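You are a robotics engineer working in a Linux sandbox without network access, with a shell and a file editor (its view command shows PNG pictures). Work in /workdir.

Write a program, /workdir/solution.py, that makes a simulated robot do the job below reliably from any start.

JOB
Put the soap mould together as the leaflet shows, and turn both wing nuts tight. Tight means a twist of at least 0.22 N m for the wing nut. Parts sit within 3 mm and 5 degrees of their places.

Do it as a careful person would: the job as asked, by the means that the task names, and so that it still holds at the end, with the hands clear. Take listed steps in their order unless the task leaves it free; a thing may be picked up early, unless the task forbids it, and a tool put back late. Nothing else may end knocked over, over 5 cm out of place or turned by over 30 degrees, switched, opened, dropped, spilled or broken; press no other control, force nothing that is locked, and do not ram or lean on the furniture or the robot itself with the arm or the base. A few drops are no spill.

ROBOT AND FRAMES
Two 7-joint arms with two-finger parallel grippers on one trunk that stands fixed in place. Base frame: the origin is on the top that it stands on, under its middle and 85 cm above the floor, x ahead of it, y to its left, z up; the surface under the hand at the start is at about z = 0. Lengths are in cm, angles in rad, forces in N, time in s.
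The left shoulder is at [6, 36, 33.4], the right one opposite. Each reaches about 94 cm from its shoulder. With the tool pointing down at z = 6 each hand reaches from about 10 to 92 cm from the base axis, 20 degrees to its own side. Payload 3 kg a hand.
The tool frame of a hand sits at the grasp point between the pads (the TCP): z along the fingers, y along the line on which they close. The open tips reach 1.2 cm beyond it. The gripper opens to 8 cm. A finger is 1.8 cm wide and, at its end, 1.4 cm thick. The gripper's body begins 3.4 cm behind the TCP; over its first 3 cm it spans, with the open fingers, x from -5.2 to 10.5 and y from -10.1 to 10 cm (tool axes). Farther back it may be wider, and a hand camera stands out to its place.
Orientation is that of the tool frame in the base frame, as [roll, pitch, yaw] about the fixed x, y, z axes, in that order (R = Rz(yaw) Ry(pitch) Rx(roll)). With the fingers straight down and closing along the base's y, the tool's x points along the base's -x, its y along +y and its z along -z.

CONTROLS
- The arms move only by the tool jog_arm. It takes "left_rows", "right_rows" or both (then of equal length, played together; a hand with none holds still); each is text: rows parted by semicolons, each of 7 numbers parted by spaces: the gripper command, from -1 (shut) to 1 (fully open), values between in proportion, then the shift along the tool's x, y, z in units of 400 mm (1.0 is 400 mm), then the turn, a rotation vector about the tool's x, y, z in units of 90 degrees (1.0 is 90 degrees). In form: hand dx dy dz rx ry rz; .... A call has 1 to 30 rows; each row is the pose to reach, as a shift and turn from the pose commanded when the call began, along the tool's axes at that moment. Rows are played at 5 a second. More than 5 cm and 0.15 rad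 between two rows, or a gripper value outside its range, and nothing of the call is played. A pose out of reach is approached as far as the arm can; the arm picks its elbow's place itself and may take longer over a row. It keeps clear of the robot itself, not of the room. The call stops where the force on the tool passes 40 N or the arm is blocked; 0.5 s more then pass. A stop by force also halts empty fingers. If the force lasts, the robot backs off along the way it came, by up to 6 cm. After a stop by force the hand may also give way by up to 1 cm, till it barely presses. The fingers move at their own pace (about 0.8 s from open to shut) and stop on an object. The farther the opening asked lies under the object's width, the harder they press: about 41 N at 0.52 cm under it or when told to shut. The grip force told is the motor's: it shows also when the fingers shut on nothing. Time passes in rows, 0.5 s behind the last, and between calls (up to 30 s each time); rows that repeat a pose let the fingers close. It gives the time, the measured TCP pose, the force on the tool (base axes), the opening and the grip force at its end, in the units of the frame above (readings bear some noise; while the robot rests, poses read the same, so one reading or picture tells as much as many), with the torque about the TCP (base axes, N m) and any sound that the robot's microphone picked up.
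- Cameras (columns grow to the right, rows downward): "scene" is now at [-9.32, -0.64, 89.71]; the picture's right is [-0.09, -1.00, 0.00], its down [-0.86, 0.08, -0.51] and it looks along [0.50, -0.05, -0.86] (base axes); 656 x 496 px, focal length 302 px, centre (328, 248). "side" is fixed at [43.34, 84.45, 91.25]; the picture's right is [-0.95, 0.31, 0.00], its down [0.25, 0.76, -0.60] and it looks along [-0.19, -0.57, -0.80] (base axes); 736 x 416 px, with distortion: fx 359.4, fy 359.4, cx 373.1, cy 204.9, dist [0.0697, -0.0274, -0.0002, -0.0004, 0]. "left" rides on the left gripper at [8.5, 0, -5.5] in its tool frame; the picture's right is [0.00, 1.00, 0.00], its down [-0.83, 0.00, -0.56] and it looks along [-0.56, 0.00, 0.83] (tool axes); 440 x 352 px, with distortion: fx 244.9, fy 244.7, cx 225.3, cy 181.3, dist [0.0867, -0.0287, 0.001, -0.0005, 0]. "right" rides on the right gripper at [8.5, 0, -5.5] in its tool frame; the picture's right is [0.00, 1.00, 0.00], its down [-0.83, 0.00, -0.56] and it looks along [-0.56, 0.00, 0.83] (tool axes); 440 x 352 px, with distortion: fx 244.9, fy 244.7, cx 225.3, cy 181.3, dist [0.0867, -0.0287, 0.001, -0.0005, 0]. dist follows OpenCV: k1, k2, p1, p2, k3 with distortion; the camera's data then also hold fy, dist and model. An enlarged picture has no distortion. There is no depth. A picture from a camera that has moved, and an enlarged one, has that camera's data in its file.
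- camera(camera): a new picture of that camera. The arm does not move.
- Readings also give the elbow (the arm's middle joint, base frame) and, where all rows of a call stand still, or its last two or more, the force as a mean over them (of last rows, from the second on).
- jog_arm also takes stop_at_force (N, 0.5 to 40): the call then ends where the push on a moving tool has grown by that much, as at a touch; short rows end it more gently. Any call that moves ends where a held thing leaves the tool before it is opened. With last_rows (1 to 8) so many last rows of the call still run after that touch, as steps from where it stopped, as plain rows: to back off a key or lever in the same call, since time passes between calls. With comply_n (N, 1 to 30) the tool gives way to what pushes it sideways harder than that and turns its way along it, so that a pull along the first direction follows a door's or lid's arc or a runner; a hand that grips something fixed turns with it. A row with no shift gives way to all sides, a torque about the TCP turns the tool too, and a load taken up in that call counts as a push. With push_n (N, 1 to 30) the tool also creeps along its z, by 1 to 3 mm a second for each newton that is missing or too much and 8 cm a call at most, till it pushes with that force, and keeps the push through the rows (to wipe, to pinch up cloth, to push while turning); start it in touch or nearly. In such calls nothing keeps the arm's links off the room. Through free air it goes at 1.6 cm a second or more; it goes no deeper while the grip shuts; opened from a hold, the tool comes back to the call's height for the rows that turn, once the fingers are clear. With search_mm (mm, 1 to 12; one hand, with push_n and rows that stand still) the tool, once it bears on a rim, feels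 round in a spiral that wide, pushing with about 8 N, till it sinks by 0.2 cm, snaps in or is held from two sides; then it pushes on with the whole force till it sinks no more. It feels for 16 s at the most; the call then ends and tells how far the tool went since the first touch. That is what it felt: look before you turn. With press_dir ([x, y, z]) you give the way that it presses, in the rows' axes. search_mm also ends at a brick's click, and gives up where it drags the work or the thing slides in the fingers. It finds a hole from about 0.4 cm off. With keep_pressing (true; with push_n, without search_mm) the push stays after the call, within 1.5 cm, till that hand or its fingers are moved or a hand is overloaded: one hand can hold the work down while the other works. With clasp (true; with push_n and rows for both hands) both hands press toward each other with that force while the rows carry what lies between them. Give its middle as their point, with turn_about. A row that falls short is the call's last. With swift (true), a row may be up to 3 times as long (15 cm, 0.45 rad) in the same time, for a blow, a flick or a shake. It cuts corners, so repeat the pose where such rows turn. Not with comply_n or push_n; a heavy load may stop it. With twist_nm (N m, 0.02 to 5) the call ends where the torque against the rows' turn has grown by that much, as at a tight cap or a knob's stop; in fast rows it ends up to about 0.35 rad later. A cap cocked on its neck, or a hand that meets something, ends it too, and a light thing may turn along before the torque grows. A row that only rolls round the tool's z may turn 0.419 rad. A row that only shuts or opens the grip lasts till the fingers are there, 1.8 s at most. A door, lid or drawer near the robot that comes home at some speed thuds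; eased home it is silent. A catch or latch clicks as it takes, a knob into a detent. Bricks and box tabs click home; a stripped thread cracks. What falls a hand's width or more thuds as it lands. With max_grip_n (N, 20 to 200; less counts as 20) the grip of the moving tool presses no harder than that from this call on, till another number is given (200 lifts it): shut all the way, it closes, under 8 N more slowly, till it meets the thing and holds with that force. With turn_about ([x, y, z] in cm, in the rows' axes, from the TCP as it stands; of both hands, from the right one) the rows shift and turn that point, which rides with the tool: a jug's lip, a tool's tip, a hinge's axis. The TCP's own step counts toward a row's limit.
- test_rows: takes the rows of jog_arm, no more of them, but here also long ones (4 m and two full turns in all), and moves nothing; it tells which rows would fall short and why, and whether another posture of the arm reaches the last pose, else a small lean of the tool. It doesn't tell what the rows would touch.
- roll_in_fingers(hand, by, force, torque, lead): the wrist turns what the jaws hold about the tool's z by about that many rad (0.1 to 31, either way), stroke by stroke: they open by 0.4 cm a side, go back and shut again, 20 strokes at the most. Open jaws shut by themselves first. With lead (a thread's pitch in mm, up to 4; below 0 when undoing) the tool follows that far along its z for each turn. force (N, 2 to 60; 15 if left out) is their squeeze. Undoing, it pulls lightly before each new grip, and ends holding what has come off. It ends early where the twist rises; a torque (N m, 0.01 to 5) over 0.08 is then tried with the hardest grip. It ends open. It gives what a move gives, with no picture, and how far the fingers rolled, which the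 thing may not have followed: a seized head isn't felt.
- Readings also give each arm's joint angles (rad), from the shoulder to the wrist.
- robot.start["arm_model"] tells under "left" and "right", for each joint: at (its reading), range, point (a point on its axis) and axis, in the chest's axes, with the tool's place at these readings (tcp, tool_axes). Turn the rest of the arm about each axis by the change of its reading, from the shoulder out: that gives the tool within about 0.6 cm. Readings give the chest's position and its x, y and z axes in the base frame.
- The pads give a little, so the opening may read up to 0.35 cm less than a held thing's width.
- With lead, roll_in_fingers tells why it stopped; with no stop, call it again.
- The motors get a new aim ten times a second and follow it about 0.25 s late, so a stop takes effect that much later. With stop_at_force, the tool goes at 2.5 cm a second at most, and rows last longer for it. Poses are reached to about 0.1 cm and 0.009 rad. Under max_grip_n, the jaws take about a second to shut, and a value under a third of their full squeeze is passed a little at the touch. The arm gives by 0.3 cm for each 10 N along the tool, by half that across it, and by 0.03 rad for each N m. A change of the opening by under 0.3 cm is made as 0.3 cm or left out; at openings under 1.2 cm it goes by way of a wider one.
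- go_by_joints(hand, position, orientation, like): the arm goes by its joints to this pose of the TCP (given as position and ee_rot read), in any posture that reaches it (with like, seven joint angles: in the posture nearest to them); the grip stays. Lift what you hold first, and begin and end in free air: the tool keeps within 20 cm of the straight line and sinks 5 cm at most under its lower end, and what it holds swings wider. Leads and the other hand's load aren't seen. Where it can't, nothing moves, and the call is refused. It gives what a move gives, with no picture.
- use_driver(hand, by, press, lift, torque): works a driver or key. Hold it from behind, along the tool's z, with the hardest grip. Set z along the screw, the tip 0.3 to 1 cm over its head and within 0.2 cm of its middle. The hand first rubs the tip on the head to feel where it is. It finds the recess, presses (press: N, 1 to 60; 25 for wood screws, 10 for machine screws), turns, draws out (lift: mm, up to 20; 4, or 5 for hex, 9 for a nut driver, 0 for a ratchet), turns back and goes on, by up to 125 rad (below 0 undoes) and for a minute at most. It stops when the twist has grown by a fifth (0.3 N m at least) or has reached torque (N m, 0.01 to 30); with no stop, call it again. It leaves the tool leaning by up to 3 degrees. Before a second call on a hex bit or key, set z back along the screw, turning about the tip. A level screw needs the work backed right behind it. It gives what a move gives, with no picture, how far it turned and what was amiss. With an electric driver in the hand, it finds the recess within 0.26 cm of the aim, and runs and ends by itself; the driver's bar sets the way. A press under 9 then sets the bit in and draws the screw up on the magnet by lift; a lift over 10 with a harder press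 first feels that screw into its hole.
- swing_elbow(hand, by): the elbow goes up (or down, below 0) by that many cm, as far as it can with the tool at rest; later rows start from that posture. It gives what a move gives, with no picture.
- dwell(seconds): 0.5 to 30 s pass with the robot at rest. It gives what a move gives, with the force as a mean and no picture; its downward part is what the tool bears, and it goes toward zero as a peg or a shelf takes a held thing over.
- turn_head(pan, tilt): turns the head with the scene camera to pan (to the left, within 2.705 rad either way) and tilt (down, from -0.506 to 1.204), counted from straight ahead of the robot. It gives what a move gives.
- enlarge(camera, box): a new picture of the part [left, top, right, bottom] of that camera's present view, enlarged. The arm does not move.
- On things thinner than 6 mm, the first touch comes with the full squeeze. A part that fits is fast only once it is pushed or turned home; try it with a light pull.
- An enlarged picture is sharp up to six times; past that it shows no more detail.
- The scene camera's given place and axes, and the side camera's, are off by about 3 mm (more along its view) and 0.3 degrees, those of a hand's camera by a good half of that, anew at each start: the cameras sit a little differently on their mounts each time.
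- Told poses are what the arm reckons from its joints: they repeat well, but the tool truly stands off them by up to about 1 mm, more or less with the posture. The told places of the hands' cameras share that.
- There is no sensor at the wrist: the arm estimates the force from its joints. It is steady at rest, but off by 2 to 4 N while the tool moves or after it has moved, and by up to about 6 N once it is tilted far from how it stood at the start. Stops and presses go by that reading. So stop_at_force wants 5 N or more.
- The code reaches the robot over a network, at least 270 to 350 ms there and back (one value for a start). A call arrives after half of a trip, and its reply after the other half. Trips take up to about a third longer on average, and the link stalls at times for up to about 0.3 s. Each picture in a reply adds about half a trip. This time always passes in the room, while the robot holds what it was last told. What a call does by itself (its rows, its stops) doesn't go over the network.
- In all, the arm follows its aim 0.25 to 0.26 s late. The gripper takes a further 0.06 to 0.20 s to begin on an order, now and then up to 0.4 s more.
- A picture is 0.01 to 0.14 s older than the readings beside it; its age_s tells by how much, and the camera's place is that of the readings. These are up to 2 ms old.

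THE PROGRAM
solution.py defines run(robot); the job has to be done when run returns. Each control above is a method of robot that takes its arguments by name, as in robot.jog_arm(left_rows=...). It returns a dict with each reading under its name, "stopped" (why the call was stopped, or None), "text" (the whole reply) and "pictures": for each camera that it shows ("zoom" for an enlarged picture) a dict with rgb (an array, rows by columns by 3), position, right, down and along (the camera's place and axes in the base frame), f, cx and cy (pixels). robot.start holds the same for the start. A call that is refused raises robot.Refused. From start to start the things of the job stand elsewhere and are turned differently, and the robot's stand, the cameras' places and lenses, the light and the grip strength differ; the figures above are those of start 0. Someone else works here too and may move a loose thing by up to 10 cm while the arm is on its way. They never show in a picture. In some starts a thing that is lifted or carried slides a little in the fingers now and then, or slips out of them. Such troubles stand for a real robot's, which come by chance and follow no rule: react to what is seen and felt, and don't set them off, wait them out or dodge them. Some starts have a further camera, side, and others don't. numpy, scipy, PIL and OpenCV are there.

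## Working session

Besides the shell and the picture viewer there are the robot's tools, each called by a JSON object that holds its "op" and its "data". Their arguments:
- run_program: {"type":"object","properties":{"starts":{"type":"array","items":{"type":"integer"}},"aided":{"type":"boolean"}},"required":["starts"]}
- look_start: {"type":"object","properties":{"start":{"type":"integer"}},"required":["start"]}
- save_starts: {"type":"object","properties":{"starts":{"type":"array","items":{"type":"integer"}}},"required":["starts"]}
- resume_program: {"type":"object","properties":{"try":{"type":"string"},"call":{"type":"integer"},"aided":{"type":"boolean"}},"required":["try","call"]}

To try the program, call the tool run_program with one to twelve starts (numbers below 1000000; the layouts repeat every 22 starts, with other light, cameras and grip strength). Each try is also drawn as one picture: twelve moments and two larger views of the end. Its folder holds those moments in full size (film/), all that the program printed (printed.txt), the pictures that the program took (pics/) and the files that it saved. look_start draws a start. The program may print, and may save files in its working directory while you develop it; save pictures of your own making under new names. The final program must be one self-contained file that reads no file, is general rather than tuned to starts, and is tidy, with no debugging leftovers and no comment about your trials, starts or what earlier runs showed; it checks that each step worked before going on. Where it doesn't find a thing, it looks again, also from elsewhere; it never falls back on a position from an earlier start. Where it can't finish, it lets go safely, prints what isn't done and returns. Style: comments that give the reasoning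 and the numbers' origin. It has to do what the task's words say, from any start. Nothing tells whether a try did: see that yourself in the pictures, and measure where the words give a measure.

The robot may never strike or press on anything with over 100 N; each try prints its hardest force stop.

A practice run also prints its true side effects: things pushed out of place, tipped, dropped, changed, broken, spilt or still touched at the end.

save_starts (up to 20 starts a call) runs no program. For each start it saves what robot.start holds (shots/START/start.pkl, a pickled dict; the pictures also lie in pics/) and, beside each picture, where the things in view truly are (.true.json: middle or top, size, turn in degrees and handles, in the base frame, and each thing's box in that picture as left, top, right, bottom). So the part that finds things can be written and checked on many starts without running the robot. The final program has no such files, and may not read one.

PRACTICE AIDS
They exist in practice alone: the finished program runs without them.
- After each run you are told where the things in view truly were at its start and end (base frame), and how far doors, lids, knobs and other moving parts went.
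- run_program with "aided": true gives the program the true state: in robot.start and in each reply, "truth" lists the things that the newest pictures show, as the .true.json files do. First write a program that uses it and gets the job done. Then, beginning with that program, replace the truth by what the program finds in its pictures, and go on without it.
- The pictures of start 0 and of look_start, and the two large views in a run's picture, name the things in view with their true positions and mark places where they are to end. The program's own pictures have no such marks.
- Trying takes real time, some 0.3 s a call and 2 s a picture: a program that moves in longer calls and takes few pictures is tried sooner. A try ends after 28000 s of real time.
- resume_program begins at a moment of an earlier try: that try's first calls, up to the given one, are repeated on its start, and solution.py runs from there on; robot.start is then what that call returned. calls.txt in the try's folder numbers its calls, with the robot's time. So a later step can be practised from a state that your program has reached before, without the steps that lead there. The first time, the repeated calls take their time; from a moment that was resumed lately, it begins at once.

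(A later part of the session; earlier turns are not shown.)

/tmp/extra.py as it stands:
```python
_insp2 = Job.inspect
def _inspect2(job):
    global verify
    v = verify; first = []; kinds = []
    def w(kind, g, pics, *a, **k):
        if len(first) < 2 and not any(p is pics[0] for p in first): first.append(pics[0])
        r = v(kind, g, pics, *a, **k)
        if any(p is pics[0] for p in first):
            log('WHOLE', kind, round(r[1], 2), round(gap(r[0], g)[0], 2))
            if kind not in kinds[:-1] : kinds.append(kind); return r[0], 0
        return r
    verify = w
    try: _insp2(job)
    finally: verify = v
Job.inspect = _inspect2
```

{"op": "run_program", "data": {"starts": [165,166,167,168,169,170,171,172]}}

```text
start 165: the program ran to its end; ended at 1512 s after 718 calls; force stops 2, the hardest at 40 N; side effects: none; picture: runs/046_start165/film.png
truly, at the start (base frame, cm): mould side middle [33.3, 28.8, 3.7], turned 0.0 degrees; mould side middle [33.3, 21.0, 3.7], turned 0.0 degrees; long divider middle [33.3, 24.9, 3.7], turned 0.0 degrees; mould end middle [35.3, -13.7, 3.4], turned 0.0 degrees; mould end middle [35.3, -17.0, 3.4], turned 0.0 degrees; cross divider middle [35.3, -19.9, 3.4], turned 0.0 degrees; cross divider middle [35.3, -22.6, 3.4], turned 0.0 degrees; cross divider middle [35.3, -25.3, 3.4], turned 0.0 degrees; clamp block middle [23.1, 13.1, 3.6], turned -90.0 degrees; clamp block middle [23.1, 5.1, 3.6], turned -90.0 degrees; wing nut middle [23.5, -11.1, 1.7], turned -111.0 degrees; wing nut middle [21.9, -17.3, 1.7], turned 77.0 degrees; stain spray trigger middle [50.3, 20.3, 18.3], turned to -0.0 degrees (shut 0.0, open 18.0); sprayer pump handle middle [63.0, 7.0, 24.1], slid to 0.0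 (shut 0.0, open 9.0); shutter crank middle [70.1, -23.0, 38.4], turned to 0.0 degrees (shut 0.0, open 360.0); stain spray middle [53.5, 20.8, 11.8], turned -170.0 degrees
truly, at the end (base frame, cm): mould side middle [30.9, 3.3, 4.6], turned 89.0 degrees; mould side middle [42.6, 3.1, 4.6], turned -90.0 degrees; long divider middle [36.8, 3.2, 4.6], turned -90.0 degrees; mould end middle [36.8, 12.1, 4.9], turned 179.0 degrees; mould end middle [36.7, -5.6, 4.9], turned -1.0 degrees; cross divider middle [36.7, 3.2, 4.9], turned -1.0 degrees; cross divider middle [36.8, 7.4, 4.9], turned -1.0 degrees; cross divider middle [36.7, -1.0, 4.9], turned -1.0 degrees; clamp block middle [36.8, 13.9, 5.4], turned 90.0 degrees; clamp block middle [36.7, -7.5, 5.4], turned -90.0 degrees; wing nut middle [32.8, -29.7, 1.2], turned 123.0 degrees; wing nut middle [36.8, 14.6, 9.1], turned -171.0 degrees; water pitcher middle [28.6, 79.0, 8.5], turned -125.0 degrees; detergent pump middle [64.1, 78.0, 22.9], slid to -0.0 (shut 0.0, open 1.3); softener pump middle [64.0, 64.0, 22.9], slid to -0.0 (shut 0.0, open 1.3); hand-crank washer lid middle [52.8, 105.0, 24.0], turned to -0.0 degrees (shut 0.0, open 100.0)
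truly, parts that move: stain spray trigger turns from 0 (shut) to 18 (open) degrees: -0 at the start, -0 to -0 on the way, -0 at the end; sprayer pump handle slides from 0 (shut) to 90 (open) mm: 0 at the start, 0 to 0 on the way, 0 at the end; shutter crank turns from 0 (shut) to 360 (open) degrees: 0 at the start, 0 to 0 on the way, 0 at the end; sprayer trigger button slides from 0 (shut) to 4 (open) mm: -0 at the start, -0 to -0 on the way, -0 at the end; soap flaker crank turns from 0 (shut) to 360 (open) degrees: 0 at the start, 0 to 0 on the way, 0 at the end; grater drum turns from 0 (shut) to 360 (open) degrees: 0 at the start, 0 to 0 on the way, 0 at the end; flake drawer slides from 0 (shut) to 80 (open) mm: 0 at the start, 0 to 0 on the way, 0 at the end; softener pump slides from 0 (shut) to 13 (open) mm: -0 at the start, -0 to -0 on the way, -0 at the end
Setback: the cross divider is not in the fingers
Setback: the left arm was stopped on its way: stopped (left hand): the held thing left the tool; the commanded pose is now the measured one
Setback: the left arm was stopped on its way: stopped (left hand): the held thing left the tool; the commanded pose is now the measured one
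Setback: the wing nut got away from under the fingers
Setback: no hand gets at the wing nut
Setback: no hand gets at the wing nut
Not done: the wing nut is not in. Steps left: wing nut.

start 166: the program ran to its end; ended at 1044 s after 551 calls; force stops 0; side effects: none; picture: runs/046_start166/film.png
truly, at the start (base frame, cm): mould side middle [28.3, 23.8, 3.7], turned 0.0 degrees; mould side middle [28.3, 16.0, 3.7], turned 0.0 degrees; long divider middle [28.3, 19.9, 3.7], turned 0.0 degrees; mould end middle [19.5, -24.5, 3.1], turned 87.0 degrees; mould end middle [30.3, -22.0, 3.4], turned 0.0 degrees; cross divider middle [30.3, -24.9, 3.4], turned 0.0 degrees; cross divider middle [30.3, -27.6, 3.4], turned 0.0 degrees; cross divider middle [30.3, -30.3, 3.4], turned 0.0 degrees; clamp block middle [18.1, 8.2, 3.6], turned -90.0 degrees; clamp block middle [18.1, 0.2, 3.6], turned -90.0 degrees; wing nut middle [20.9, -12.6, 1.7], turned -71.0 degrees; wing nut middle [15.2, -13.4, 1.7], turned 158.0 degrees; sprayer pump handle middle [58.0, 2.0, 24.1], slid to 0.0 (shut 0.0, open 9.0); sprayer vent button middle [61.4, 2.0, 19.0], slid to -0.0 (shut 0.0, open 0.4); stain spray trigger middle [45.3, 15.3, 18.3], turned to -0.0 degrees (shut 0.0, open 18.0); sprayer trigger button middle [58.0, -3.8, 21.0], slid to -0.0 (shut 0.0, open 0.4)
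truly, at the end (base frame, cm): mould side middle [25.9, -1.9, 4.6], turned -91.0 degrees; mould side middle [37.5, -2.0, 4.6], turned -91.0 degrees; long divider middle [31.7, -1.9, 4.6], turned -91.0 degrees; mould end middle [31.6, -10.8, 4.9], turned 0.0 degrees; mould end middle [31.8, 6.9, 4.9], turned 180.0 degrees; cross divider middle [31.7, -2.0, 4.9], turned 0.0 degrees; cross divider middle [31.8, 2.3, 4.9], turned 0.0 degrees; cross divider middle [31.6, -6.2, 4.9], turned 179.0 degrees; clamp block middle [31.8, 8.8, 5.4], turned 90.0 degrees; clamp block middle [31.6, -12.7, 5.4], turned -90.0 degrees; wing nut middle [31.6, -13.2, 9.1], turned -50.0 degrees; wing nut middle [31.8, 9.6, 9.1], turned 92.0 degrees; detergent pump middle [59.0, 73.0, 22.9], slid to -0.0 (shut 0.0, open 1.3); hand-crank washer lid middle [47.8, 100.0, 24.0], turned to -0.0 degrees (shut 0.0, open 100.0); water pitcher middle [23.6, 74.0, 8.5], turned -125.0 degrees; softener pump middle [59.0, 59.0, 22.9], slid to -0.0 (shut 0.0, open 1.3)
truly, parts that move: sprayer pump handle slides from 0 (shut) to 90 (open) mm: 0 at the start, 0 to 0 on the way, 0 at the end; sprayer vent button slides from 0 (shut) to 4 (open) mm: -0 at the start, -0 to -0 on the way, -0 at the end; stain spray trigger turns from 0 (shut) to 18 (open) degrees: -0 at the start, -0 to -0 on the way, -0 at the end; sprayer trigger button slides from 0 (shut) to 4 (open) mm: -0 at the start, -0 to -0 on the way, -0 at the end; grater drum turns from 0 (shut) to 360 (open) degrees: 0 at the start, 0 to 0 on the way, 0 at the end; soap flaker crank turns from 0 (shut) to 360 (open) degrees: 0 at the start, 0 to 0 on the way, 0 at the end; softener pump slides from 0 (shut) to 13 (open) mm: -0 at the start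, -0 to -0 on the way, -0 at the end; detergent pump slides from 0 (shut) to 13 (open) mm: -0 at the start, -0 to -0 on the way, -0 at the end
The mould is together and both wing nuts are tight.

start 167: the program ran to its end; ended at 948 s after 495 calls; force stops 0; side effects: none; picture: runs/046_start167/film.png
truly, at the start (base frame, cm): mould side middle [33.3, 18.8, 3.7], turned 0.0 degrees; mould side middle [33.3, 11.0, 3.7], turned 0.0 degrees; long divider middle [33.3, 14.9, 3.7], turned 0.0 degrees; mould end middle [35.3, -23.7, 3.4], turned 0.0 degrees; mould end middle [18.8, -26.8, 3.0], turned -6.0 degrees; cross divider middle [35.3, -29.9, 3.4], turned 0.0 degrees; cross divider middle [35.3, -32.6, 3.4], turned 0.0 degrees; cross divider middle [35.3, -35.3, 3.4], turned 0.0 degrees; clamp block middle [23.1, 3.2, 3.6], turned -90.0 degrees; clamp block middle [23.1, -4.8, 3.6], turned -90.0 degrees; wing nut middle [22.1, -19.9, 1.7], turned -158.0 degrees; wing nut middle [25.0, -33.7, 1.7], turned 96.0 degrees; sprayer pump handle middle [63.0, -3.0, 24.1], slid to 0.0 (shut 0.0, open 9.0); sprayer trigger button middle [63.0, -8.8, 21.0], slid to -0.0 (shut 0.0, open 0.4); shutter crank middle [70.1, -33.0, 38.4], turned to 0.0 degrees (shut 0.0, open 360.0); stain spray trigger middle [50.3, 10.3, 18.3], turned to -0.0 degrees (shut 0.0, open 18.0)
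truly, at the end (base frame, cm): mould side middle [30.9, -6.8, 4.6], turned 90.0 degrees; mould side middle [42.5, -6.9, 4.6], turned -90.0 degrees; long divider middle [36.7, -6.9, 4.6], turned -90.0 degrees; mould end middle [36.7, 2.0, 4.9], turned 0.0 degrees; mould end middle [36.6, -15.7, 4.9], turned 0.0 degrees; cross divider middle [36.7, -6.8, 4.9], turned -1.0 degrees; cross divider middle [36.7, -2.6, 4.9], turned -1.0 degrees; cross divider middle [36.6, -11.1, 4.9], turned -1.0 degrees; clamp block middle [36.6, -17.6, 5.4], turned -91.0 degrees; clamp block middle [36.8, 4.0, 5.4], turned 90.0 degrees; wing nut middle [36.8, 4.6, 9.1], turned -85.0 degrees; wing nut middle [41.4, 13.9, 2.0], turned 107.0 degrees; hand-crank washer lid middle [52.8, 95.0, 24.0], turned to -0.0 degrees (shut 0.0, open 100.0); water pitcher middle [28.6, 69.0, 8.5], turned -125.0 degrees; detergent pump middle [64.0, 68.0, 22.9], slid to -0.0 (shut 0.0, open 1.3); grater drum middle [38.0, -48.0, 13.5], turned to 0.0 degrees (shut 0.0, open 360.0)
truly, parts that move: sprayer pump handle slides from 0 (shut) to 90 (open) mm: 0 at the start, 0 to 0 on the way, 0 at the end; sprayer trigger button slides from 0 (shut) to 4 (open) mm: -0 at the start, -0 to -0 on the way, -0 at the end; shutter crank turns from 0 (shut) to 360 (open) degrees: 0 at the start, 0 to 0 on the way, 0 at the end; stain spray trigger turns from 0 (shut) to 18 (open) degrees: -0 at the start, -0 to -0 on the way, -0 at the end; soap flaker crank turns from 0 (shut) to 360 (open) degrees: 0 at the start, 0 to 0 on the way, 0 at the end; grater drum turns from 0 (shut) to 360 (open) degrees: 0 at the start, 0 to 0 on the way, 0 at the end; flake drawer slides from 0 (shut) to 80 (open) mm: 0 at the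 start, 0 to 0 on the way, 0 at the end; hand-crank washer lid turns from 0 (shut) to 100 (open) degrees: -0 at the start, -0 to -0 on the way, -0 at the end
Setback: the cross divider is not in the fingers
Setback: the left arm has no clear way
Setback: the left arm was stopped on its way: stopped (left hand): the held thing left the tool; the commanded pose is now the measured one
Setback: no hand gets at the wing nut
Setback: no hand gets at the wing nut
Setback: no hand gets at the wing nut
Not done: the wing nut is not in. Steps left: wing nut.

start 168: the program ran to its end; ended at 1015 s after 540 calls; force stops 0; side effects: none; picture: runs/046_start168/film.png
truly, at the start (base frame, cm): mould side middle [33.3, 23.8, 3.7], turned 0.0 degrees; mould side middle [33.3, 16.0, 3.7], turned 0.0 degrees; long divider middle [33.3, 19.9, 3.7], turned 0.0 degrees; mould end middle [35.3, -18.7, 3.4], turned 0.0 degrees; mould end middle [35.3, -22.0, 3.4], turned 0.0 degrees; cross divider middle [35.3, -24.9, 3.4], turned 0.0 degrees; cross divider middle [35.3, -27.6, 3.4], turned 0.0 degrees; cross divider middle [35.3, -30.3, 3.4], turned 0.0 degrees; clamp block middle [23.1, 8.2, 3.6], turned -90.0 degrees; clamp block middle [23.1, 0.2, 3.6], turned -90.0 degrees; wing nut middle [18.7, -18.7, 0.8], turned -68.0 degrees; wing nut middle [24.1, -22.8, 1.7], turned -124.0 degrees; stain spray trigger middle [50.3, 15.3, 18.3], turned to -0.0 degrees (shut 0.0, open 18.0); sprayer pump handle middle [63.0, 2.0, 24.1], slid to 0.0 (shut 0.0, open 9.0); grater drum middle [38.0, -43.0, 13.5], turned to 0.0 degrees (shut 0.0, open 360.0); stain spray middle [53.5, 15.8, 11.8], turned -170.0 degrees
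truly, at the end (base frame, cm): mould side middle [31.0, -1.9, 4.6], turned 90.0 degrees; mould side middle [42.6, -1.9, 4.6], turned -90.0 degrees; long divider middle [36.8, -1.9, 4.6], turned -90.0 degrees; mould end middle [36.8, 7.0, 4.9], turned -180.0 degrees; mould end middle [36.8, -10.7, 4.9], turned 0.0 degrees; cross divider middle [36.8, -1.9, 4.9], turned 0.0 degrees; cross divider middle [36.8, 2.3, 4.9], turned 0.0 degrees; cross divider middle [36.9, -6.0, 4.9], turned -180.0 degrees; clamp block middle [36.8, 8.8, 5.4], turned 90.0 degrees; clamp block middle [36.7, -12.5, 5.4], turned -89.0 degrees; wing nut middle [36.8, -13.2, 9.1], turned -56.0 degrees; wing nut middle [36.8, 9.6, 9.1], turned 25.0 degrees; water pitcher middle [28.6, 74.0, 8.5], turned -125.0 degrees; hand-crank washer lid middle [52.8, 100.0, 24.0], turned to -0.0 degrees (shut 0.0, open 100.0); detergent pump middle [64.0, 73.0, 22.9], slid to -0.0 (shut 0.0, open 1.3); softener pump middle [64.0, 59.0, 22.9], slid to -0.0 (shut 0.0, open 1.3)
truly, parts that move: stain spray trigger turns from 0 (shut) to 18 (open) degrees: -0 at the start, -0 to -0 on the way, -0 at the end; sprayer pump handle slides from 0 (shut) to 90 (open) mm: 0 at the start, 0 to 0 on the way, 0 at the end; grater drum turns from 0 (shut) to 360 (open) degrees: 0 at the start, 0 to 0 on the way, 0 at the end; soap flaker crank turns from 0 (shut) to 360 (open) degrees: 0 at the start, 0 to 0 on the way, 0 at the end; sprayer trigger button slides from 0 (shut) to 4 (open) mm: -0 at the start, -0 to -0 on the way, -0 at the end; flake drawer slides from 0 (shut) to 80 (open) mm: 0 at the start, 0 to 0 on the way, 0 at the end; softener pump slides from 0 (shut) to 13 (open) mm: -0 at the start, -0 to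 -0 on the way, -0 at the end; hand-crank washer lid turns from 0 (shut) to 100 (open) degrees: -0 at the start, -0 to -0 on the way, -0 at the end
The mould is together and both wing nuts are tight.

start 169: the program ran to its end; ended at 1134 s after 570 calls; force stops 0; side effects: none; picture: runs/046_start169/film.png
truly, at the start (base frame, cm): mould side middle [28.3, 28.8, 3.7], turned 0.0 degrees; mould side middle [28.3, 21.0, 3.7], turned 0.0 degrees; long divider middle [28.3, 24.9, 3.7], turned 0.0 degrees; mould end middle [30.3, -13.7, 3.4], turned 0.0 degrees; mould end middle [30.3, -17.0, 3.4], turned 0.0 degrees; cross divider middle [30.3, -19.9, 3.4], turned 0.0 degrees; cross divider middle [30.3, -22.6, 3.4], turned 0.0 degrees; cross divider middle [30.3, -25.3, 3.4], turned 0.0 degrees; clamp block middle [18.1, 13.2, 3.6], turned -90.0 degrees; clamp block middle [20.4, -8.9, 3.6], turned 82.0 degrees; wing nut middle [18.3, -24.0, 1.7], turned 43.0 degrees; wing nut middle [14.3, -19.0, 0.8], turned 52.0 degrees; sprayer pump handle middle [58.0, 7.0, 24.1], slid to 0.0 (shut 0.0, open 9.0); shutter crank middle [65.1, -23.0, 38.4], turned to 0.0 degrees (shut 0.0, open 360.0); stain spray trigger middle [45.3, 20.3, 18.3], turned to -0.0 degrees (shut 0.0, open 18.0); stain spray middle [48.5, 20.8, 11.8], turned -170.0 degrees
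truly, at the end (base frame, cm): mould side middle [26.0, 3.2, 4.6], turned 90.0 degrees; mould side middle [37.6, 3.2, 4.6], turned -90.0 degrees; long divider middle [31.8, 3.2, 4.6], turned -90.0 degrees; mould end middle [31.8, 12.1, 4.9], turned 180.0 degrees; mould end middle [31.8, -5.6, 4.9], turned 0.0 degrees; cross divider middle [31.8, 3.2, 4.9], turned 0.0 degrees; cross divider middle [31.8, 7.4, 4.9], turned 180.0 degrees; cross divider middle [31.9, -1.0, 4.9], turned 180.0 degrees; clamp block middle [31.9, 14.0, 5.4], turned 90.0 degrees; clamp block middle [31.8, -7.5, 5.4], turned -90.0 degrees; wing nut middle [31.8, 14.6, 9.1], turned 135.0 degrees; wing nut middle [31.8, -8.2, 9.1], turned -24.0 degrees; detergent pump middle [59.0, 78.0, 22.9], slid to -0.0 (shut 0.0, open 1.3); softener pump middle [59.0, 64.0, 22.9], slid to -0.0 (shut 0.0, open 1.3); water pitcher middle [23.6, 79.0, 8.5], turned -125.0 degrees; hand-crank washer lid middle [47.8, 105.0, 24.0], turned to -0.0 degrees (shut 0.0, open 100.0)
truly, parts that move: sprayer pump handle slides from 0 (shut) to 90 (open) mm: 0 at the start, 0 to 0 on the way, 0 at the end; shutter crank turns from 0 (shut) to 360 (open) degrees: 0 at the start, 0 to 0 on the way, 0 at the end; stain spray trigger turns from 0 (shut) to 18 (open) degrees: -0 at the start, -0 to -0 on the way, -0 at the end; sprayer trigger button slides from 0 (shut) to 4 (open) mm: -0 at the start, -0 to -0 on the way, -0 at the end; soap flaker crank turns from 0 (shut) to 360 (open) degrees: 0 at the start, 0 to 0 on the way, 0 at the end; grater drum turns from 0 (shut) to 360 (open) degrees: 0 at the start, 0 to 0 on the way, 0 at the end; flake drawer slides from 0 (shut) to 80 (open) mm: 0 at the start, 0 to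 0 on the way, 0 at the end; hand-crank washer lid turns from 0 (shut) to 100 (open) degrees: -0 at the start, -0 to -0 on the way, -0 at the end
The mould is together and both wing nuts are tight.

start 170: the program ran to its end; ended at 932 s after 476 calls; force stops 0; side effects: none; picture: runs/046_start170/film.png
truly, at the start (base frame, cm): mould side middle [28.3, 28.8, 3.7], turned 0.0 degrees; mould side middle [28.3, 21.0, 3.7], turned 0.0 degrees; long divider middle [28.3, 24.9, 3.7], turned 0.0 degrees; mould end middle [30.3, -13.7, 3.4], turned 0.0 degrees; mould end middle [30.3, -17.0, 3.4], turned 0.0 degrees; cross divider middle [30.3, -19.9, 3.4], turned 0.0 degrees; cross divider middle [30.3, -22.6, 3.4], turned 0.0 degrees; cross divider middle [30.3, -25.3, 3.4], turned 0.0 degrees; clamp block middle [18.1, 13.2, 3.6], turned -90.0 degrees; clamp block middle [18.1, 5.2, 3.6], turned -90.0 degrees; wing nut middle [14.5, -7.6, 1.0], turned 82.0 degrees; wing nut middle [18.9, -27.0, 1.7], turned -15.0 degrees; shutter crank middle [65.1, -23.0, 38.4], turned to 0.0 degrees (shut 0.0, open 360.0); sprayer pump handle middle [58.0, 7.0, 24.1], slid to 0.0 (shut 0.0, open 9.0); stain spray trigger middle [45.3, 20.3, 18.3], turned to -0.0 degrees (shut 0.0, open 18.0); sprayer vent button middle [61.4, 7.0, 19.0], slid to -0.0 (shut 0.0, open 0.4)
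truly, at the end (base frame, cm): mould side middle [26.0, 3.1, 4.6], turned 90.0 degrees; mould side middle [37.6, 3.1, 4.6], turned -90.0 degrees; long divider middle [31.7, 3.1, 4.6], turned -90.0 degrees; mould end middle [31.8, 12.0, 4.9], turned 180.0 degrees; mould end middle [31.7, -5.7, 4.9], turned 0.0 degrees; cross divider middle [31.7, 3.1, 4.9], turned -1.0 degrees; cross divider middle [31.8, 7.3, 4.9], turned 180.0 degrees; cross divider middle [31.8, -1.1, 4.9], turned 180.0 degrees; clamp block middle [31.8, 13.8, 5.4], turned 90.0 degrees; clamp block middle [31.7, -7.6, 5.4], turned -90.0 degrees; wing nut middle [7.5, -3.9, 0.8], turned 117.0 degrees; wing nut middle [31.7, 14.6, 9.1], turned -170.0 degrees; detergent pump middle [59.0, 78.0, 22.9], slid to -0.0 (shut 0.0, open 1.3); softener pump middle [59.0, 64.0, 22.9], slid to -0.0 (shut 0.0, open 1.3); water pitcher middle [23.6, 79.0, 8.5], turned -125.0 degrees; hand-crank washer lid middle [47.8, 105.0, 24.0], turned to -0.0 degrees (shut 0.0, open 100.0)
truly, parts that move: shutter crank turns from 0 (shut) to 360 (open) degrees: 0 at the start, 0 to 0 on the way, 0 at the end; sprayer pump handle slides from 0 (shut) to 90 (open) mm: 0 at the start, 0 to 0 on the way, 0 at the end; stain spray trigger turns from 0 (shut) to 18 (open) degrees: -0 at the start, -0 to -0 on the way, -0 at the end; sprayer vent button slides from 0 (shut) to 4 (open) mm: -0 at the start, -0 to -0 on the way, -0 at the end; sprayer trigger button slides from 0 (shut) to 4 (open) mm: -0 at the start, -0 to -0 on the way, -0 at the end; soap flaker crank turns from 0 (shut) to 360 (open) degrees: 0 at the start, 0 to 0 on the way, 0 at the end; flake drawer slides from 0 (shut) to 80 (open) mm: 0 at the start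, 0 to 0 on the way, 0 at the end; softener pump slides from 0 (shut) to 13 (open) mm: -0 at the start, -0 to -0 on the way, -0 at the end
Setback: the wing nut is no longer where it was
Setback: no hand gets at the wing nut
Setback: no hand gets at the wing nut
Setback: no hand gets at the wing nut
Not done: the wing nut is not in. Steps left: wing nut.

start 171: the program ran to its end; ended at 1075 s after 560 calls; force stops 1, the hardest at 40 N; side effects: none; picture: runs/046_start171/film.png
truly, at the start (base frame, cm): mould side middle [33.3, 23.8, 3.7], turned 0.0 degrees; mould side middle [33.3, 16.0, 3.7], turned 0.0 degrees; long divider middle [33.3, 19.9, 3.7], turned 0.0 degrees; mould end middle [35.3, -18.7, 3.4], turned 0.0 degrees; mould end middle [35.3, -22.0, 3.4], turned 0.0 degrees; cross divider middle [35.3, -24.9, 3.4], turned 0.0 degrees; cross divider middle [35.3, -27.6, 3.4], turned 0.0 degrees; cross divider middle [35.3, -30.3, 3.4], turned 0.0 degrees; clamp block middle [23.1, 8.1, 3.6], turned -90.0 degrees; clamp block middle [23.1, 0.1, 3.6], turned -90.0 degrees; wing nut middle [19.1, -7.7, 0.8], turned 5.0 degrees; wing nut middle [19.2, -21.5, 1.0], turned -93.0 degrees; sprayer pump handle middle [63.0, 2.0, 24.1], slid to 0.0 (shut 0.0, open 9.0); shutter crank middle [70.1, -28.0, 38.4], turned to 0.0 degrees (shut 0.0, open 360.0); sprayer trigger button middle [63.0, -3.8, 21.0], slid to -0.0 (shut 0.0, open 0.4); stain spray trigger middle [50.3, 15.3, 18.3], turned to -0.0 degrees (shut 0.0, open 18.0)
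truly, at the end (base frame, cm): mould side middle [30.9, -1.7, 4.6], turned 89.0 degrees; mould side middle [42.5, -1.9, 4.6], turned -91.0 degrees; long divider middle [36.7, -1.8, 4.6], turned -91.0 degrees; mould end middle [36.8, 7.0, 4.9], turned 180.0 degrees; mould end middle [36.6, -10.6, 4.9], turned -1.0 degrees; cross divider middle [36.7, -1.8, 4.9], turned 0.0 degrees; cross divider middle [36.7, 2.4, 4.9], turned -1.0 degrees; cross divider middle [36.6, -6.1, 4.9], turned 179.0 degrees; clamp block middle [36.9, 8.9, 5.4], turned 89.0 degrees; clamp block middle [36.6, -12.6, 5.4], turned -91.0 degrees; wing nut middle [36.8, 9.5, 9.1], turned -87.0 degrees; wing nut middle [36.6, -13.3, 9.1], turned -56.0 degrees; water pitcher middle [28.6, 74.0, 8.5], turned -125.0 degrees; hand-crank washer lid middle [52.8, 100.0, 24.0], turned to -0.0 degrees (shut 0.0, open 100.0); softener pump middle [64.0, 59.0, 22.9], slid to -0.0 (shut 0.0, open 1.3); washer crank middle [33.9, 100.0, 6.8], turned to -0.0 degrees (shut 0.0, open 360.0)
truly, parts that move: sprayer pump handle slides from 0 (shut) to 90 (open) mm: 0 at the start, 0 to 0 on the way, 0 at the end; shutter crank turns from 0 (shut) to 360 (open) degrees: 0 at the start, 0 to 0 on the way, 0 at the end; sprayer trigger button slides from 0 (shut) to 4 (open) mm: -0 at the start, -0 to -0 on the way, -0 at the end; stain spray trigger turns from 0 (shut) to 18 (open) degrees: -0 at the start, -0 to -0 on the way, -0 at the end; soap flaker crank turns from 0 (shut) to 360 (open) degrees: 0 at the start, 0 to 0 on the way, 0 at the end; grater drum turns from 0 (shut) to 360 (open) degrees: 0 at the start, 0 to 0 on the way, 0 at the end; flake drawer slides from 0 (shut) to 80 (open) mm: 0 at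 the start, 0 to 0 on the way, 0 at the end; softener pump slides from 0 (shut) to 13 (open) mm: -0 at the start, -0 to -0 on the way, -0 at the end
The mould is together and both wing nuts are tight.

start 172: the program ran to its end; ended at 874 s after 478 calls; force stops 0; side effects: none; picture: runs/046_start172/film.png
truly, at the start (base frame, cm): mould side middle [33.3, 28.8, 3.7], turned 0.0 degrees; mould side middle [33.3, 21.0, 3.7], turned 0.0 degrees; long divider middle [33.3, 24.9, 3.7], turned 0.0 degrees; mould end middle [35.3, -13.7, 3.4], turned 0.0 degrees; mould end middle [17.2, -19.5, 0.6], turned -87.0 degrees; cross divider middle [35.3, -19.9, 3.4], turned 0.0 degrees; cross divider middle [35.3, -22.6, 3.4], turned 0.0 degrees; cross divider middle [35.3, -25.3, 3.4], turned 0.0 degrees; clamp block middle [23.1, 13.2, 3.6], turned -90.0 degrees; clamp block middle [24.8, -19.1, 3.6], turned -101.0 degrees; wing nut middle [23.1, -3.0, 2.0], turned -90.0 degrees; wing nut middle [23.1, -10.2, 2.0], turned -90.0 degrees; sprayer pump handle middle [63.0, 7.0, 24.1], slid to 0.0 (shut 0.0, open 9.0); sprayer vent button middle [66.4, 7.0, 19.0], slid to -0.0 (shut 0.0, open 0.4); shutter crank middle [70.1, -23.0, 38.4], turned to 0.0 degrees (shut 0.0, open 360.0); sprayer trigger button middle [63.0, 1.2, 21.0], slid to -0.0 (shut 0.0, open 0.4)
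truly, at the end (base frame, cm): mould side middle [30.9, 3.2, 4.6], turned 90.0 degrees; mould side middle [42.5, 3.1, 4.6], turned -90.0 degrees; long divider middle [36.7, 3.1, 4.6], turned -90.0 degrees; mould end middle [36.7, 12.0, 4.9], turned 180.0 degrees; mould end middle [36.7, -5.7, 4.9], turned 0.0 degrees; cross divider middle [36.6, 3.1, 4.9], turned 0.0 degrees; cross divider middle [36.6, 7.3, 4.9], turned 0.0 degrees; cross divider middle [36.7, -1.1, 4.9], turned 180.0 degrees; clamp block middle [36.7, 13.9, 5.4], turned 90.0 degrees; clamp block middle [36.6, -7.6, 5.4], turned -90.0 degrees; wing nut middle [36.6, -8.2, 9.1], turned -114.0 degrees; wing nut middle [36.7, 14.6, 9.1], turned -121.0 degrees; water pitcher middle [28.6, 79.0, 8.5], turned -125.0 degrees; detergent pump middle [64.0, 78.0, 22.9], slid to -0.0 (shut 0.0, open 1.3); softener pump middle [64.0, 64.0, 22.9], slid to -0.0 (shut 0.0, open 1.3); hand-crank washer lid middle [52.8, 105.0, 24.0], turned to -0.0 degrees (shut 0.0, open 100.0)
truly, parts that move: sprayer pump handle slides from 0 (shut) to 90 (open) mm: 0 at the start, 0 to 0 on the way, 0 at the end; sprayer vent button slides from 0 (shut) to 4 (open) mm: -0 at the start, -0 to -0 on the way, -0 at the end; shutter crank turns from 0 (shut) to 360 (open) degrees: 0 at the start, 0 to 0 on the way, 0 at the end; sprayer trigger button slides from 0 (shut) to 4 (open) mm: -0 at the start, -0 to -0 on the way, -0 at the end; stain spray trigger turns from 0 (shut) to 18 (open) degrees: -0 at the start, -0 to -0 on the way, -0 at the end; soap flaker crank turns from 0 (shut) to 360 (open) degrees: 0 at the start, 0 to 0 on the way, 0 at the end; grater drum turns from 0 (shut) to 360 (open) degrees: 0 at the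 start, 0 to 0 on the way, 0 at the end; flake drawer slides from 0 (shut) to 80 (open) mm: 0 at the start, 0 to 0 on the way, 0 at the end
The mould is together and both wing nuts are tight.
```

```bash
cd /workdir && cp -r dev/src dev/src_bak_046
for s in 165 167 170; do echo == $s; wc -l runs/046_start$s/calls.txt; ls runs/046_start$s/pics | wc -l; tail -n 70 runs/046_start$s/calls.txt | cut -c1-110 | awk 'NR%1==0' | head -0; done; head -5 runs/046_start165/calls.txt | cut -c1-200; ls dev; cat dev/mk.py
```

```text
== 165
718 runs/046_start165/calls.txt
326
== 167
489 runs/046_start167/calls.txt
232
== 170
474 runs/046_start170/calls.txt
212
1 1.9 s jog_arm
2 3.7 s jog_arm
3 7.2 s go_by_joints
4 9.3 s go_by_joints
5 9.6 s enlarge
build.sh
c1.py
c2.py
c3.py
c4.py
cache_0.pkl
cache_1.pkl
cache_12.pkl
cache_13.pkl
cache_15.pkl
cache_16.pkl
cache_18.pkl
cache_2.pkl
cache_3.pkl
cache_5.pkl
cache_6.pkl
cache_7.pkl
cache_9.pkl
ds.py
e1.py
ed.py
h1.py
hooks.py
lg
lib.py
loose.pkl
m.py
m1.py
m2.py
m3.py
m4.py
m5.py
m6.py
m7.py
mc.py
mk.py
mock0.py
p1.py
p2.py
par
pl.py
py
q1.py
q2.py
q3.py
q4.py
q_040_start105.pkl
q_040_start108.pkl
q_040_start133.pkl
q_040_start45.pkl
q_040_start89.pkl
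q_042_start136.pkl
q_042_start137.pkl
q_042_start138.pkl
q_042_start141.pkl
q_043_start142.pkl
q_043_start143.pkl
q_043_start144.pkl
q_043_start145.pkl
q_043_start146.pkl
q_043_start147.pkl
q_043_start148.pkl
q_043_start149.pkl
r1.py
r2.py
r3.py
r4.py
show.py
solution_045.py
src
src_bak_037
src_bak_043
src_bak_046
t1.py
t2.py
tile.py
tp.py
trace.py
u.py
x0.py
x1.py
x2.py
"""mk.py [run_folder call]... [extra.py]: builds solution.py with the trace (and states to resume from)"""
import sys,glob,pickle,base64
src=''.join(open(f).read() for f in sorted(glob.glob('/workdir/dev/src/*.py')))
open('/workdir/dev/lib.py','w').write(src)
tr=open('/workdir/dev/trace.py').read().replace('#HOOKS',open('/workdir/dev/hooks.py').read())
a=sys.argv[1:]; out=[]
if len(a)%2: tr=tr.replace('_run = run',open(a.pop()).read()+'\n_run = run')
for run,n in zip(a[::2],map(int,a[1::2])):
    d=pickle.load(open(f'/workdir/runs/{run}/tape.pkl','rb')); k=d['resume'][0] if d['resume'] else 0; t=0
    for name,_,r in d['tape'][1:]:
        if k>=n: break
        if isinstance(r,dict): k+=1; t=r.get('t',t)
    out.append((n,base64.b64encode(d['states'][n]),t))
if out: tr=tr.replace('RESUMES = []',f'RESUMES = {out!r}')
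open('/workdir/solution.py','w').write(src+tr)
```

```bash
cd /workdir && cat dev/trace.py dev/hooks.py dev/tp.py dev/mc.py; cat dev/py dev/par dev/lg
```

```text
# ---------------- dev only ----------------
import pickle as _pk, time as _tm, traceback as _tb, base64 as _b64
np.set_printoptions(suppress=True, precision=2, linewidth=200)
_LOG = []; _TAPE = []; _STATES = {}; _N = [0]; _D = [0]; _TRUTH = [None]; _T = [0]; _JOB = [None]
RESUMES = []
def log(*a):
    _LOG.append(f"{_N[0]:4d} {_T[0]:6.1f} " + "  " * _D[0] + " ".join(str(x) for x in a))
class _Rec:
    def __init__(s, r): s._r = r; s.start = r.start; s.Refused = r.Refused
    def __getattr__(s, name):
        def call(**k):
            try: rep = getattr(s._r, name)(**k)
            except s.Refused as e:
                log('REFUSED', name, e); _TAPE.append((name, k, str(e))); raise
            _N[0] += 1; _T[0] = rep.get('t', _T[0])
            if rep.get('truth'): _TRUTH[0] = rep['truth']
            c = dict(rep)
            if c.get('pictures'): c['pictures'] = {n: dict(p, rgb=cv2.imencode('.png', np.ascontiguousarray(p['rgb']))[1]) for n, p in c['pictures'].items()}
            _TAPE.append((name, k, c))
            if name not in ('enlarge', 'camera', 'test_rows'):
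                side = k.get('hand') or ('left' if 'left_rows' in k else 'right')
                o = {a: (np.round(b, 2).tolist() if not isinstance(b, str) else b) for a, b in k.items() if a not in ('left_rows', 'right_rows', 'hand', 'position', 'orientation', 'like')}
                extra = [l for l in rep['text'].split('\n') if any(w in l.lower() for w in ('sound', 'microphone', 'felt', 'sank', 'search'))]
                log('.', name[:3], side[0], np.array(rep[side + '_position']), 'F', np.array(rep[side + '_wrist_force']), 'M', np.array(rep[side + '_torque']), 'w', rep[side + '_gripper_width'], o or '', (rep['stopped'] or '')[:90].replace('the force on the tool changed by as much as was asked','TOUCH'), extra or '')
            return rep
        return call
def _p(T):
    J = _JOB[0]
    if J is not None and J.bench.frame is not None: T = inv(J.bench.frame) @ T
    return f"{T[:3,3]} r{Rotation.from_matrix(T[:3,:3]).as_euler('xyz',degrees=True).round(1)}"
def _wrap(name, before=None, after=None, owner=None):
    f = getattr(owner, name) if owner else globals()[name]
    def g(*a, **k):
        if before: log(name, before(*a, **k))
        _D[0] += bool(before); t0 = _tm.process_time()
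        try: r = f(*a, **k)
        finally: _D[0] -= bool(before)
        if after: log(name, '->', after(r, *a, **k), f'{_tm.process_time()-t0:.1f}s')
        return r
    setattr(owner, name, g) if owner else globals().__setitem__(name, g)
def _tl(T): return round(np.arctan2(T[2, 0], -T[2, 2]) / DEG)
def _plan(p, *a, **k):
    if p is None: return 'NONE'
    return f"{p.arm.side} {p.part.kind} c{p.cost:.1f} at{p.grasp.tool[:3,3]} w{p.grasp.width:.2f} tilt {_tl(p.part.pose@p.grasp.tool)}->{_tl(p.target@p.grasp.tool)} from {_p(p.part.pose)} to {_p(p.target)}"
def _state(job):
    return _pk.dumps(dict(frame=job.bench.frame, parts=[{k: v for k, v in p.__dict__.items() if k != 'shape'} for p in job.bench.parts],
        arms={a.side: dict(mount=a.mount, wood=a.wood, aim=a.aim, opening=a.opening) for a in job.arms}))
def _restore(job, s):
    s = _pk.loads(s); job.bench.frame = s['frame']; job.bench.parts = []
    for d in s['parts']:
        p = Part(d['kind'], d['pose']); p.__dict__.update(d); job.bench.parts.append(p)
    for a in job.arms: a.__dict__.update(s['arms'][a.side])
def _mark(job, *a):
    if not any(arm.held for arm in job.arms): _STATES[_N[0]] = _state(job)
    return 'STATE ' + ' '.join(x if isinstance(x, str) else getattr(x, 'kind', None) or str(x[:3, 3]) for x in a)
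_FITS = []; _PICS = {}; _KEEP = []; _SEATS = {}
def _conv(x):
    if isinstance(x, Picture):
        if not hasattr(x, 'no'): x.no = len(_PICS); _PICS[x.no] = cv2.imencode('.jpg', x.rgb.round().astype(np.uint8), [cv2.IMWRITE_JPEG_QUALITY, 98, cv2.IMWRITE_JPEG_SAMPLING_FACTOR, cv2.IMWRITE_JPEG_SAMPLING_FACTOR_444])[1]
        return dict(PIC=x.no, v={k: (v if k != 'fingers' else [f for _, f in v]) for k, v in x.__dict__.items() if k != 'rgb'})
    if isinstance(x, Shape):
        return dict(SHAPE=([n for n in SHAPES if SHAPES[n] is x] + [n for n, v in globals().items() if v is x] + [_SEATS.get(id(x))])[0])
    if isinstance(x, Bench): return dict(BENCH=(x.frame, x.stand, [{k: v for k, v in p.__dict__.items() if k != 'shape'} for p in x.parts]))
    if isinstance(x, (list, tuple)): return [_conv(y) for y in x]
    return x
def _record(name):
    f = globals()[name]
    def g(*a, **k):
        c = _conv(a) if not _Q[0] else None
        r = f(*a, **k)
        if c is not None: _FITS.append((_N[0], name, c, {n: _conv(v) for n, v in k.items()}, _conv(r), _TRUTH[0]))
        return r
    globals()[name] = g
_assembly = assembly
def assembly(seats):
    s = _assembly(seats); _SEATS[id(s)] = seats; return s
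#HOOKS
_run = run
def run(robot):
    _TAPE.append(('start', {}, robot.start))
    init = Job.__init__; RESUME = min(RESUMES, key=lambda r: abs(r[2] - robot.start.get('t', 0))) if RESUMES and robot.start.get('t', 1) > 0.5 else None
    if RESUME:
        robot.start['pictures'] = {c: robot.camera(camera=c)['pictures'][c] for c in ('left', 'right')}
        RESUME = (RESUME[0] + 2,) + RESUME[1:]
    def _init(job, r):
        init(job, r); _JOB[0] = job
        if RESUME:
            _N[0] = RESUME[0]; _restore(job, _b64.b64decode(RESUME[1])); job.survey = lambda: None
    Job.__init__ = _init
    try: _run(_Rec(robot))
    except Exception: log(_tb.format_exc()); print(_tb.format_exc()[-600:])
    finally:
        open('log.txt', 'w').write('\n'.join(_LOG) + '\n')
        _pk.dump(dict(tape=_TAPE, states=_STATES, fits=_FITS, pics=_PICS, resume=RESUME), open('tape.pkl', 'wb'))
        print('calls', _N[0], 't', _T[0], 'cpu', round(_tm.process_time()), 'MB', __import__('resource').getrusage(0).ru_maxrss // 1024)
_Q = [0]
def _quiet(name):
    f = globals()[name]
    def g(*a, **k):
        _Q[0] += 1
        try: return f(*a, **k)
        finally: _Q[0] -= 1
    globals()[name] = g
_quiet('recognise'); _quiet('verify'); _quiet('sightings')
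for _n in ('recognise', 'sightings', 'verify', 'fit_pose'): _record(_n)
_wrap('recognise', lambda kind, pics, point, b: f"{kind} {point}", lambda r, *a: f"{r[1]:.2f} {_p(r[0])}")
_wrap('sightings', lambda kind, *a, **k: kind, lambda r, *a, **k: [(w[:3, 3].round(1).tolist(), round(float(s), 2)) for w, s in r[:5]])
_wrap('take', _plan)
for _n in ('put_in', 'set_down'): _wrap(_n, lambda arm, t: _p(t))
_wrap('hand_over', lambda a, b: _plan(a) + ' => ' + _plan(b))
_wrap('check_seat', lambda *a: '', lambda r, arm, part, t: 'ok')
_wrap('tighten', lambda arms, nut: _mark(_JOB[0], nut))
_wrap('spin', None, lambda r, arm, angle, *a, **k: f"{angle/DEG:.0f}: roll {arm.roll/DEG:.0f} {str(r)[:70]}" if k or r else '#')
_wrap('calibrate', lambda arm, *a: arm.side, lambda r, arm, *a: f"{arm.bench.frame[:3,3]} {yaw_of(arm.bench.frame)/DEG:.2f} {step_of(arm.mount)*[1,1,1,57,57,57]}")
_wrap('put_back', lambda arm: '')
_wrap('lower', None, lambda r, *a, **k: f"{r:.2f}")
_wrap('look_at_hold', None, lambda r, arm, *a, **k: f"{step_of(arm.grasp.tool @ arm.hold)*[1,1,1,57,57,57]}")
_wrap('fit_pose', None, lambda r, shape, guess, *a, **k: f"{([n for n in SHAPES if SHAPES[n] is shape]+['MOULD'])[0]} {r[1]:.2f} {_p(r[0])} moved {step_of(inv(guess)@r[0])*[1,1,1,57,57,57]}" if not _Q[0] else '#')
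_wrap('fit_next', _mark, None, Job)
_wrap('recover', lambda j, s: f"SETBACK {s}", None, Job)
_log0 = log
def log(*a):
    if not any((isinstance(x, str) and x == '#') for x in a): _log0(*a)
_wrap('route', None, lambda r, *a, **k: '#' if r else 'NONE', Arm)
_insp = Job.inspect
def _inspect(job):
    global verify
    v = verify; out = []
    def w(kind, g, *a, **k):
        r = v(kind, g, *a, **k); out.append(f"{kind[:5]} {r[1]:.2f}/{gap(r[0], g)[0]:.2f}"); return r
    verify = w
    try: _insp(job)
    finally: verify = v; log('INSPECT', ' '.join(out))
Job.inspect = _inspect
_wrap('drag', _plan)
for _n in ('plan_detour', 'plan_drag'): _wrap(_n, None, lambda r, *a: 'NONE' if r is None else f'c{r.cost:.1f}')
_print = print
def print(*a):
    if not str(a[0]).startswith('Setback'): _print(*a)
from ds import *
def tape(run):
    d=pickle.load(open(f'/workdir/runs/{run}/tape.pkl','rb'))
    for name,k,r in d['tape'][1:]:
        if isinstance(r,dict):
            for p in (r.get('pictures') or {}).values(): p['rgb']=cv2.imdecode(p['rgb'],1)
    return d
class Refused(Exception): pass
class End(BaseException): pass
class Replay:
    Refused=Refused
    def __init__(s,d): s.t=d['tape']; s.start=s.t[0][2]; s.i=0
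    def __getattr__(s,name):
        def call(**k):
            s.i+=1
            if s.i>=len(s.t) or s.t[s.i][0]!=name: raise End(f'{s.i} {name} {k}')
            r=s.t[s.i][2]
            if isinstance(r,str): raise Refused(r)
            return r
        return call
def job_at(run,call):
    """a Job with the state saved at that call and the readings of then"""
    d=tape(run); job=Job(Replay(d)); s=pickle.loads(d['states'][call]); n=d['resume'][0] if d['resume'] else 0
    for i,(name,k,r) in enumerate(d['tape'][1:]):
        if n>=call: break
        if isinstance(r,dict):
            n+=1; job.left.robot.i=i+1
            if name not in('enlarge','camera','test_rows'): job.left.readings.update(r)
    job.bench.frame=s['frame']
    for q in s['parts']:
        p=Part(q['kind'],q['pose']); p.__dict__.update(q); job.bench.parts.append(p)
    for a in job.arms: a.__dict__.update(s['arms'][a.side])
    return job
import os,lib
def fits(run):
    """[(call,name,args,kwargs,result,truth)] with today's classes"""
    d=pickle.load(open(f'/workdir/runs/{run}/tape.pkl','rb')); cache={}
    def back(x):
        if isinstance(x,dict):
            if 'PIC' in x:
                p=Picture.__new__(Picture); p.__dict__.update(x['v']); p.fingers=[(CUBE,f) for f in p.fingers]
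                if x['PIC'] not in cache: cache[x['PIC']]=cv2.imdecode(d['pics'][x['PIC']],1).astype(np.float32)
                p.rgb=cache[x['PIC']]; return p
            if 'SHAPE' in x: n=x['SHAPE']; return assembly(n) if isinstance(n,tuple) else SHAPES.get(n) or getattr(lib,n)
            if 'BENCH' in x:
                b=Bench(); b.frame,b.stand,ps=x['BENCH']
                for q in ps: p=Part(q['kind'],q['pose']); p.__dict__.update(q); b.parts.append(p)
                return b
        return [back(y) for y in x] if isinstance(x,list) else x
    class F:
        def __init__(s,f): s.n,s.name,s.f,s.truth=f[0],f[1],f,f[5]
        a=property(lambda s: back(s.f[2])); k=property(lambda s:{n:back(v) for n,v in s.f[3].items()}); r=property(lambda s: back(s.f[4]))
    return [F(f) for f in d['fits']]
def overlay(p,items,k=1.5):
    k=k if p.size[0]<500 else k/2
    im=cv2.resize(bgr(p),None,fx=k,fy=k,interpolation=cv2.INTER_CUBIC)
    for j,(shape,where,h) in enumerate(items):
        pts,ac=p.edges_of(shape,where,h); s=edge_support(shape,where,p,h)
        for (u,v),g in zip((p.project(carry(where,pts))+.5)*k-.5,s):
            cv2.circle(im,(int(round(u*16)),int(round(v*16))),14,[(0,255,0),(255,255,0)][j%2] if g>.2 else (0,0,255),-1,cv2.LINE_AA,4)
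    return im
"""mc.py kind first last : random loose poses, planning chain only"""
from pl import *
import lib
def random_pose(rg,b,part,kind):
    sh=part.shape
    for _ in range(999):
        if os.environ.get('NEAR'): xy=(rg.uniform(-24,-5),rg.uniform(-30,22))
        else: xy=(rg.uniform(-26,12),rg.uniform(-34,28))
        if kind=='wing nut': R=np.eye(4) if rg.random()<.2 else turn(X,90*DEG)@turn(Z,rg.choice([-1,1])*NUT_ROLL)
        elif kind=='clamp block': R=[np.eye(4),turn(X,90*DEG),turn(X,-90*DEG),turn(Y,-90*DEG),turn(X,180*DEG)][rg.choice(5,p=[.3,.25,.25,.15,.05])]
        else: R=turn(X,rg.choice([-90,90])*DEG)
        w=b.laid(sh,b.frame@shift(*xy)@turn(Z,rg.uniform(0,6.3))@R@pose(-sh.middle)); c=carry(w,sh.corners)
        if b.floor(carry(w,sh.middle))<b.floor(c).max(): continue
        ob=b.boxes((part,)); ob=ob[ob[:,2,3]+np.abs(ob[:,2,:3]).sum(1)>c[:,2].min()+.3]
        if clearance(w@sh.boxes,ob)>0: return w
def step(job,kind,seat):
    parts=job.loose(kind)[:1]; arms=job.arms
    p=cheapest(plan_fit(arms,q,seat) for q in parts)
    if not parts[0].is_board and (p is None or p.cost>9):
        d=cheapest(plan_detour(arms,q,seat) for q in parts)
        if d and d is cheapest([p,d]): return 'via',d
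    if p: return 'fit',p
    if kind!='wing nut':
        h=plan_handover(arms,parts[0],seat)
        if h: return 'hand',h[1]
    p=plan_drag(arms,parts[0])
    return ('drag',p) if p else ('NONE',None)
def case(kind,seed):
    rg=np.random.default_rng(seed); n=int(rg.integers(22)); job,b=scene(n)
    ks=[i for i,(k,_) in enumerate(LEAFLET) if k==kind]; k=int(rg.choice(ks)); advance(job,k); seat=LEAFLET[k][1]
    part=job.loose(kind)[0]; part.pose=random_pose(rg,b,part,kind); return rg,n,job,b,part,seat
if __name__=='__main__':
  kind={'nut':'wing nut','block':'clamp block','cross':'cross divider','long':'long divider'}.get(sys.argv[1],sys.argv[1])
  for seed in (range(int(sys.argv[2]),int(sys.argv[3])) if sys.argv[2]!='=' else map(int,sys.argv[3:])):
    rg,n,job,b,part,seat=case(kind,seed); t0=time.time(); line=[]
    head=f"{seed} L{n} base{b.frame[:2,3].round()} rel{(part.middle-b.frame[:3,3])[:2].round(1)} up{part.pose[2,:3].round(1)} yaw{yaw_of(part.pose)/DEG:.0f}"
    for _ in range(10):
        how,p=step(job,kind,seat); line.append(how+(f"({p.cost:.0f})" if p else ''))
        if how in('fit','hand','NONE'): break
        part.visited.append(part.pose)
        if how=='via': w=settled(part,p.target)
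        else:
            w=pose((p.target-part.pose)[:3,3]*rg.uniform(.75,1))@part.pose; m=carry(w,part.shape.middle); line[-1]+=str((m-b.frame[:3,3])[:2].round())
            w=pose(m)@turn(Z,rg.normal()*.12)@pose(-m)@w
            if kind=='wing nut' and abs(w[2,2])<.7: w=tool_pose(m,Z,w[:3,2]*(1,1,0))@turn(Z,rg.choice([-1,1])*NUT_ROLL)@pose(-part.shape.middle)
            w=b.laid(part.shape,w)
        part.pose=w
    print('OK  ' if how in('fit','hand') else 'FAIL',head,' '.join(line),f'{time.time()-t0:.0f}s',flush=True); rough_reach.cache_clear()
#!/bin/bash
cat /workdir/dev/src/*.py > /workdir/dev/lib.py
PYTHONPATH=/workdir/dev:$PYTHONPATH python "$@"
#!/bin/bash
# par script.py "args1" "args2": two processes side by side
cat /workdir/dev/src/*.py > /workdir/dev/lib.py
export PYTHONPATH=/workdir/dev:$PYTHONPATH OMP_NUM_THREADS=1 OPENBLAS_NUM_THREADS=1
python $1 $2 > /tmp/o1 2>&1 & python $1 $3 > /tmp/o2 2>&1; wait; cat /tmp/o1 /tmp/o2
#!/bin/bash
# lg RUN [from [to]] : the main events of a run
awk -v a=${2:-0} -v b=${3:-99999} '($1>=a && $1<=b) || $1!~/^[0-9]+$/' /workdir/runs/$1/log.txt | grep -E "${P:-INSPECT|SETBACK|take |drag [lr]|hand_over|set_down|put_back|recognise ->|tighten|torque|Error|REFUSED|File}" | grep -v "^ *[0-9]* *[0-9.]* *\. jog.*twist" | sed 's/wing nut/nut/g; s/  */ /g' | cut -c1-${W:-190}
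```

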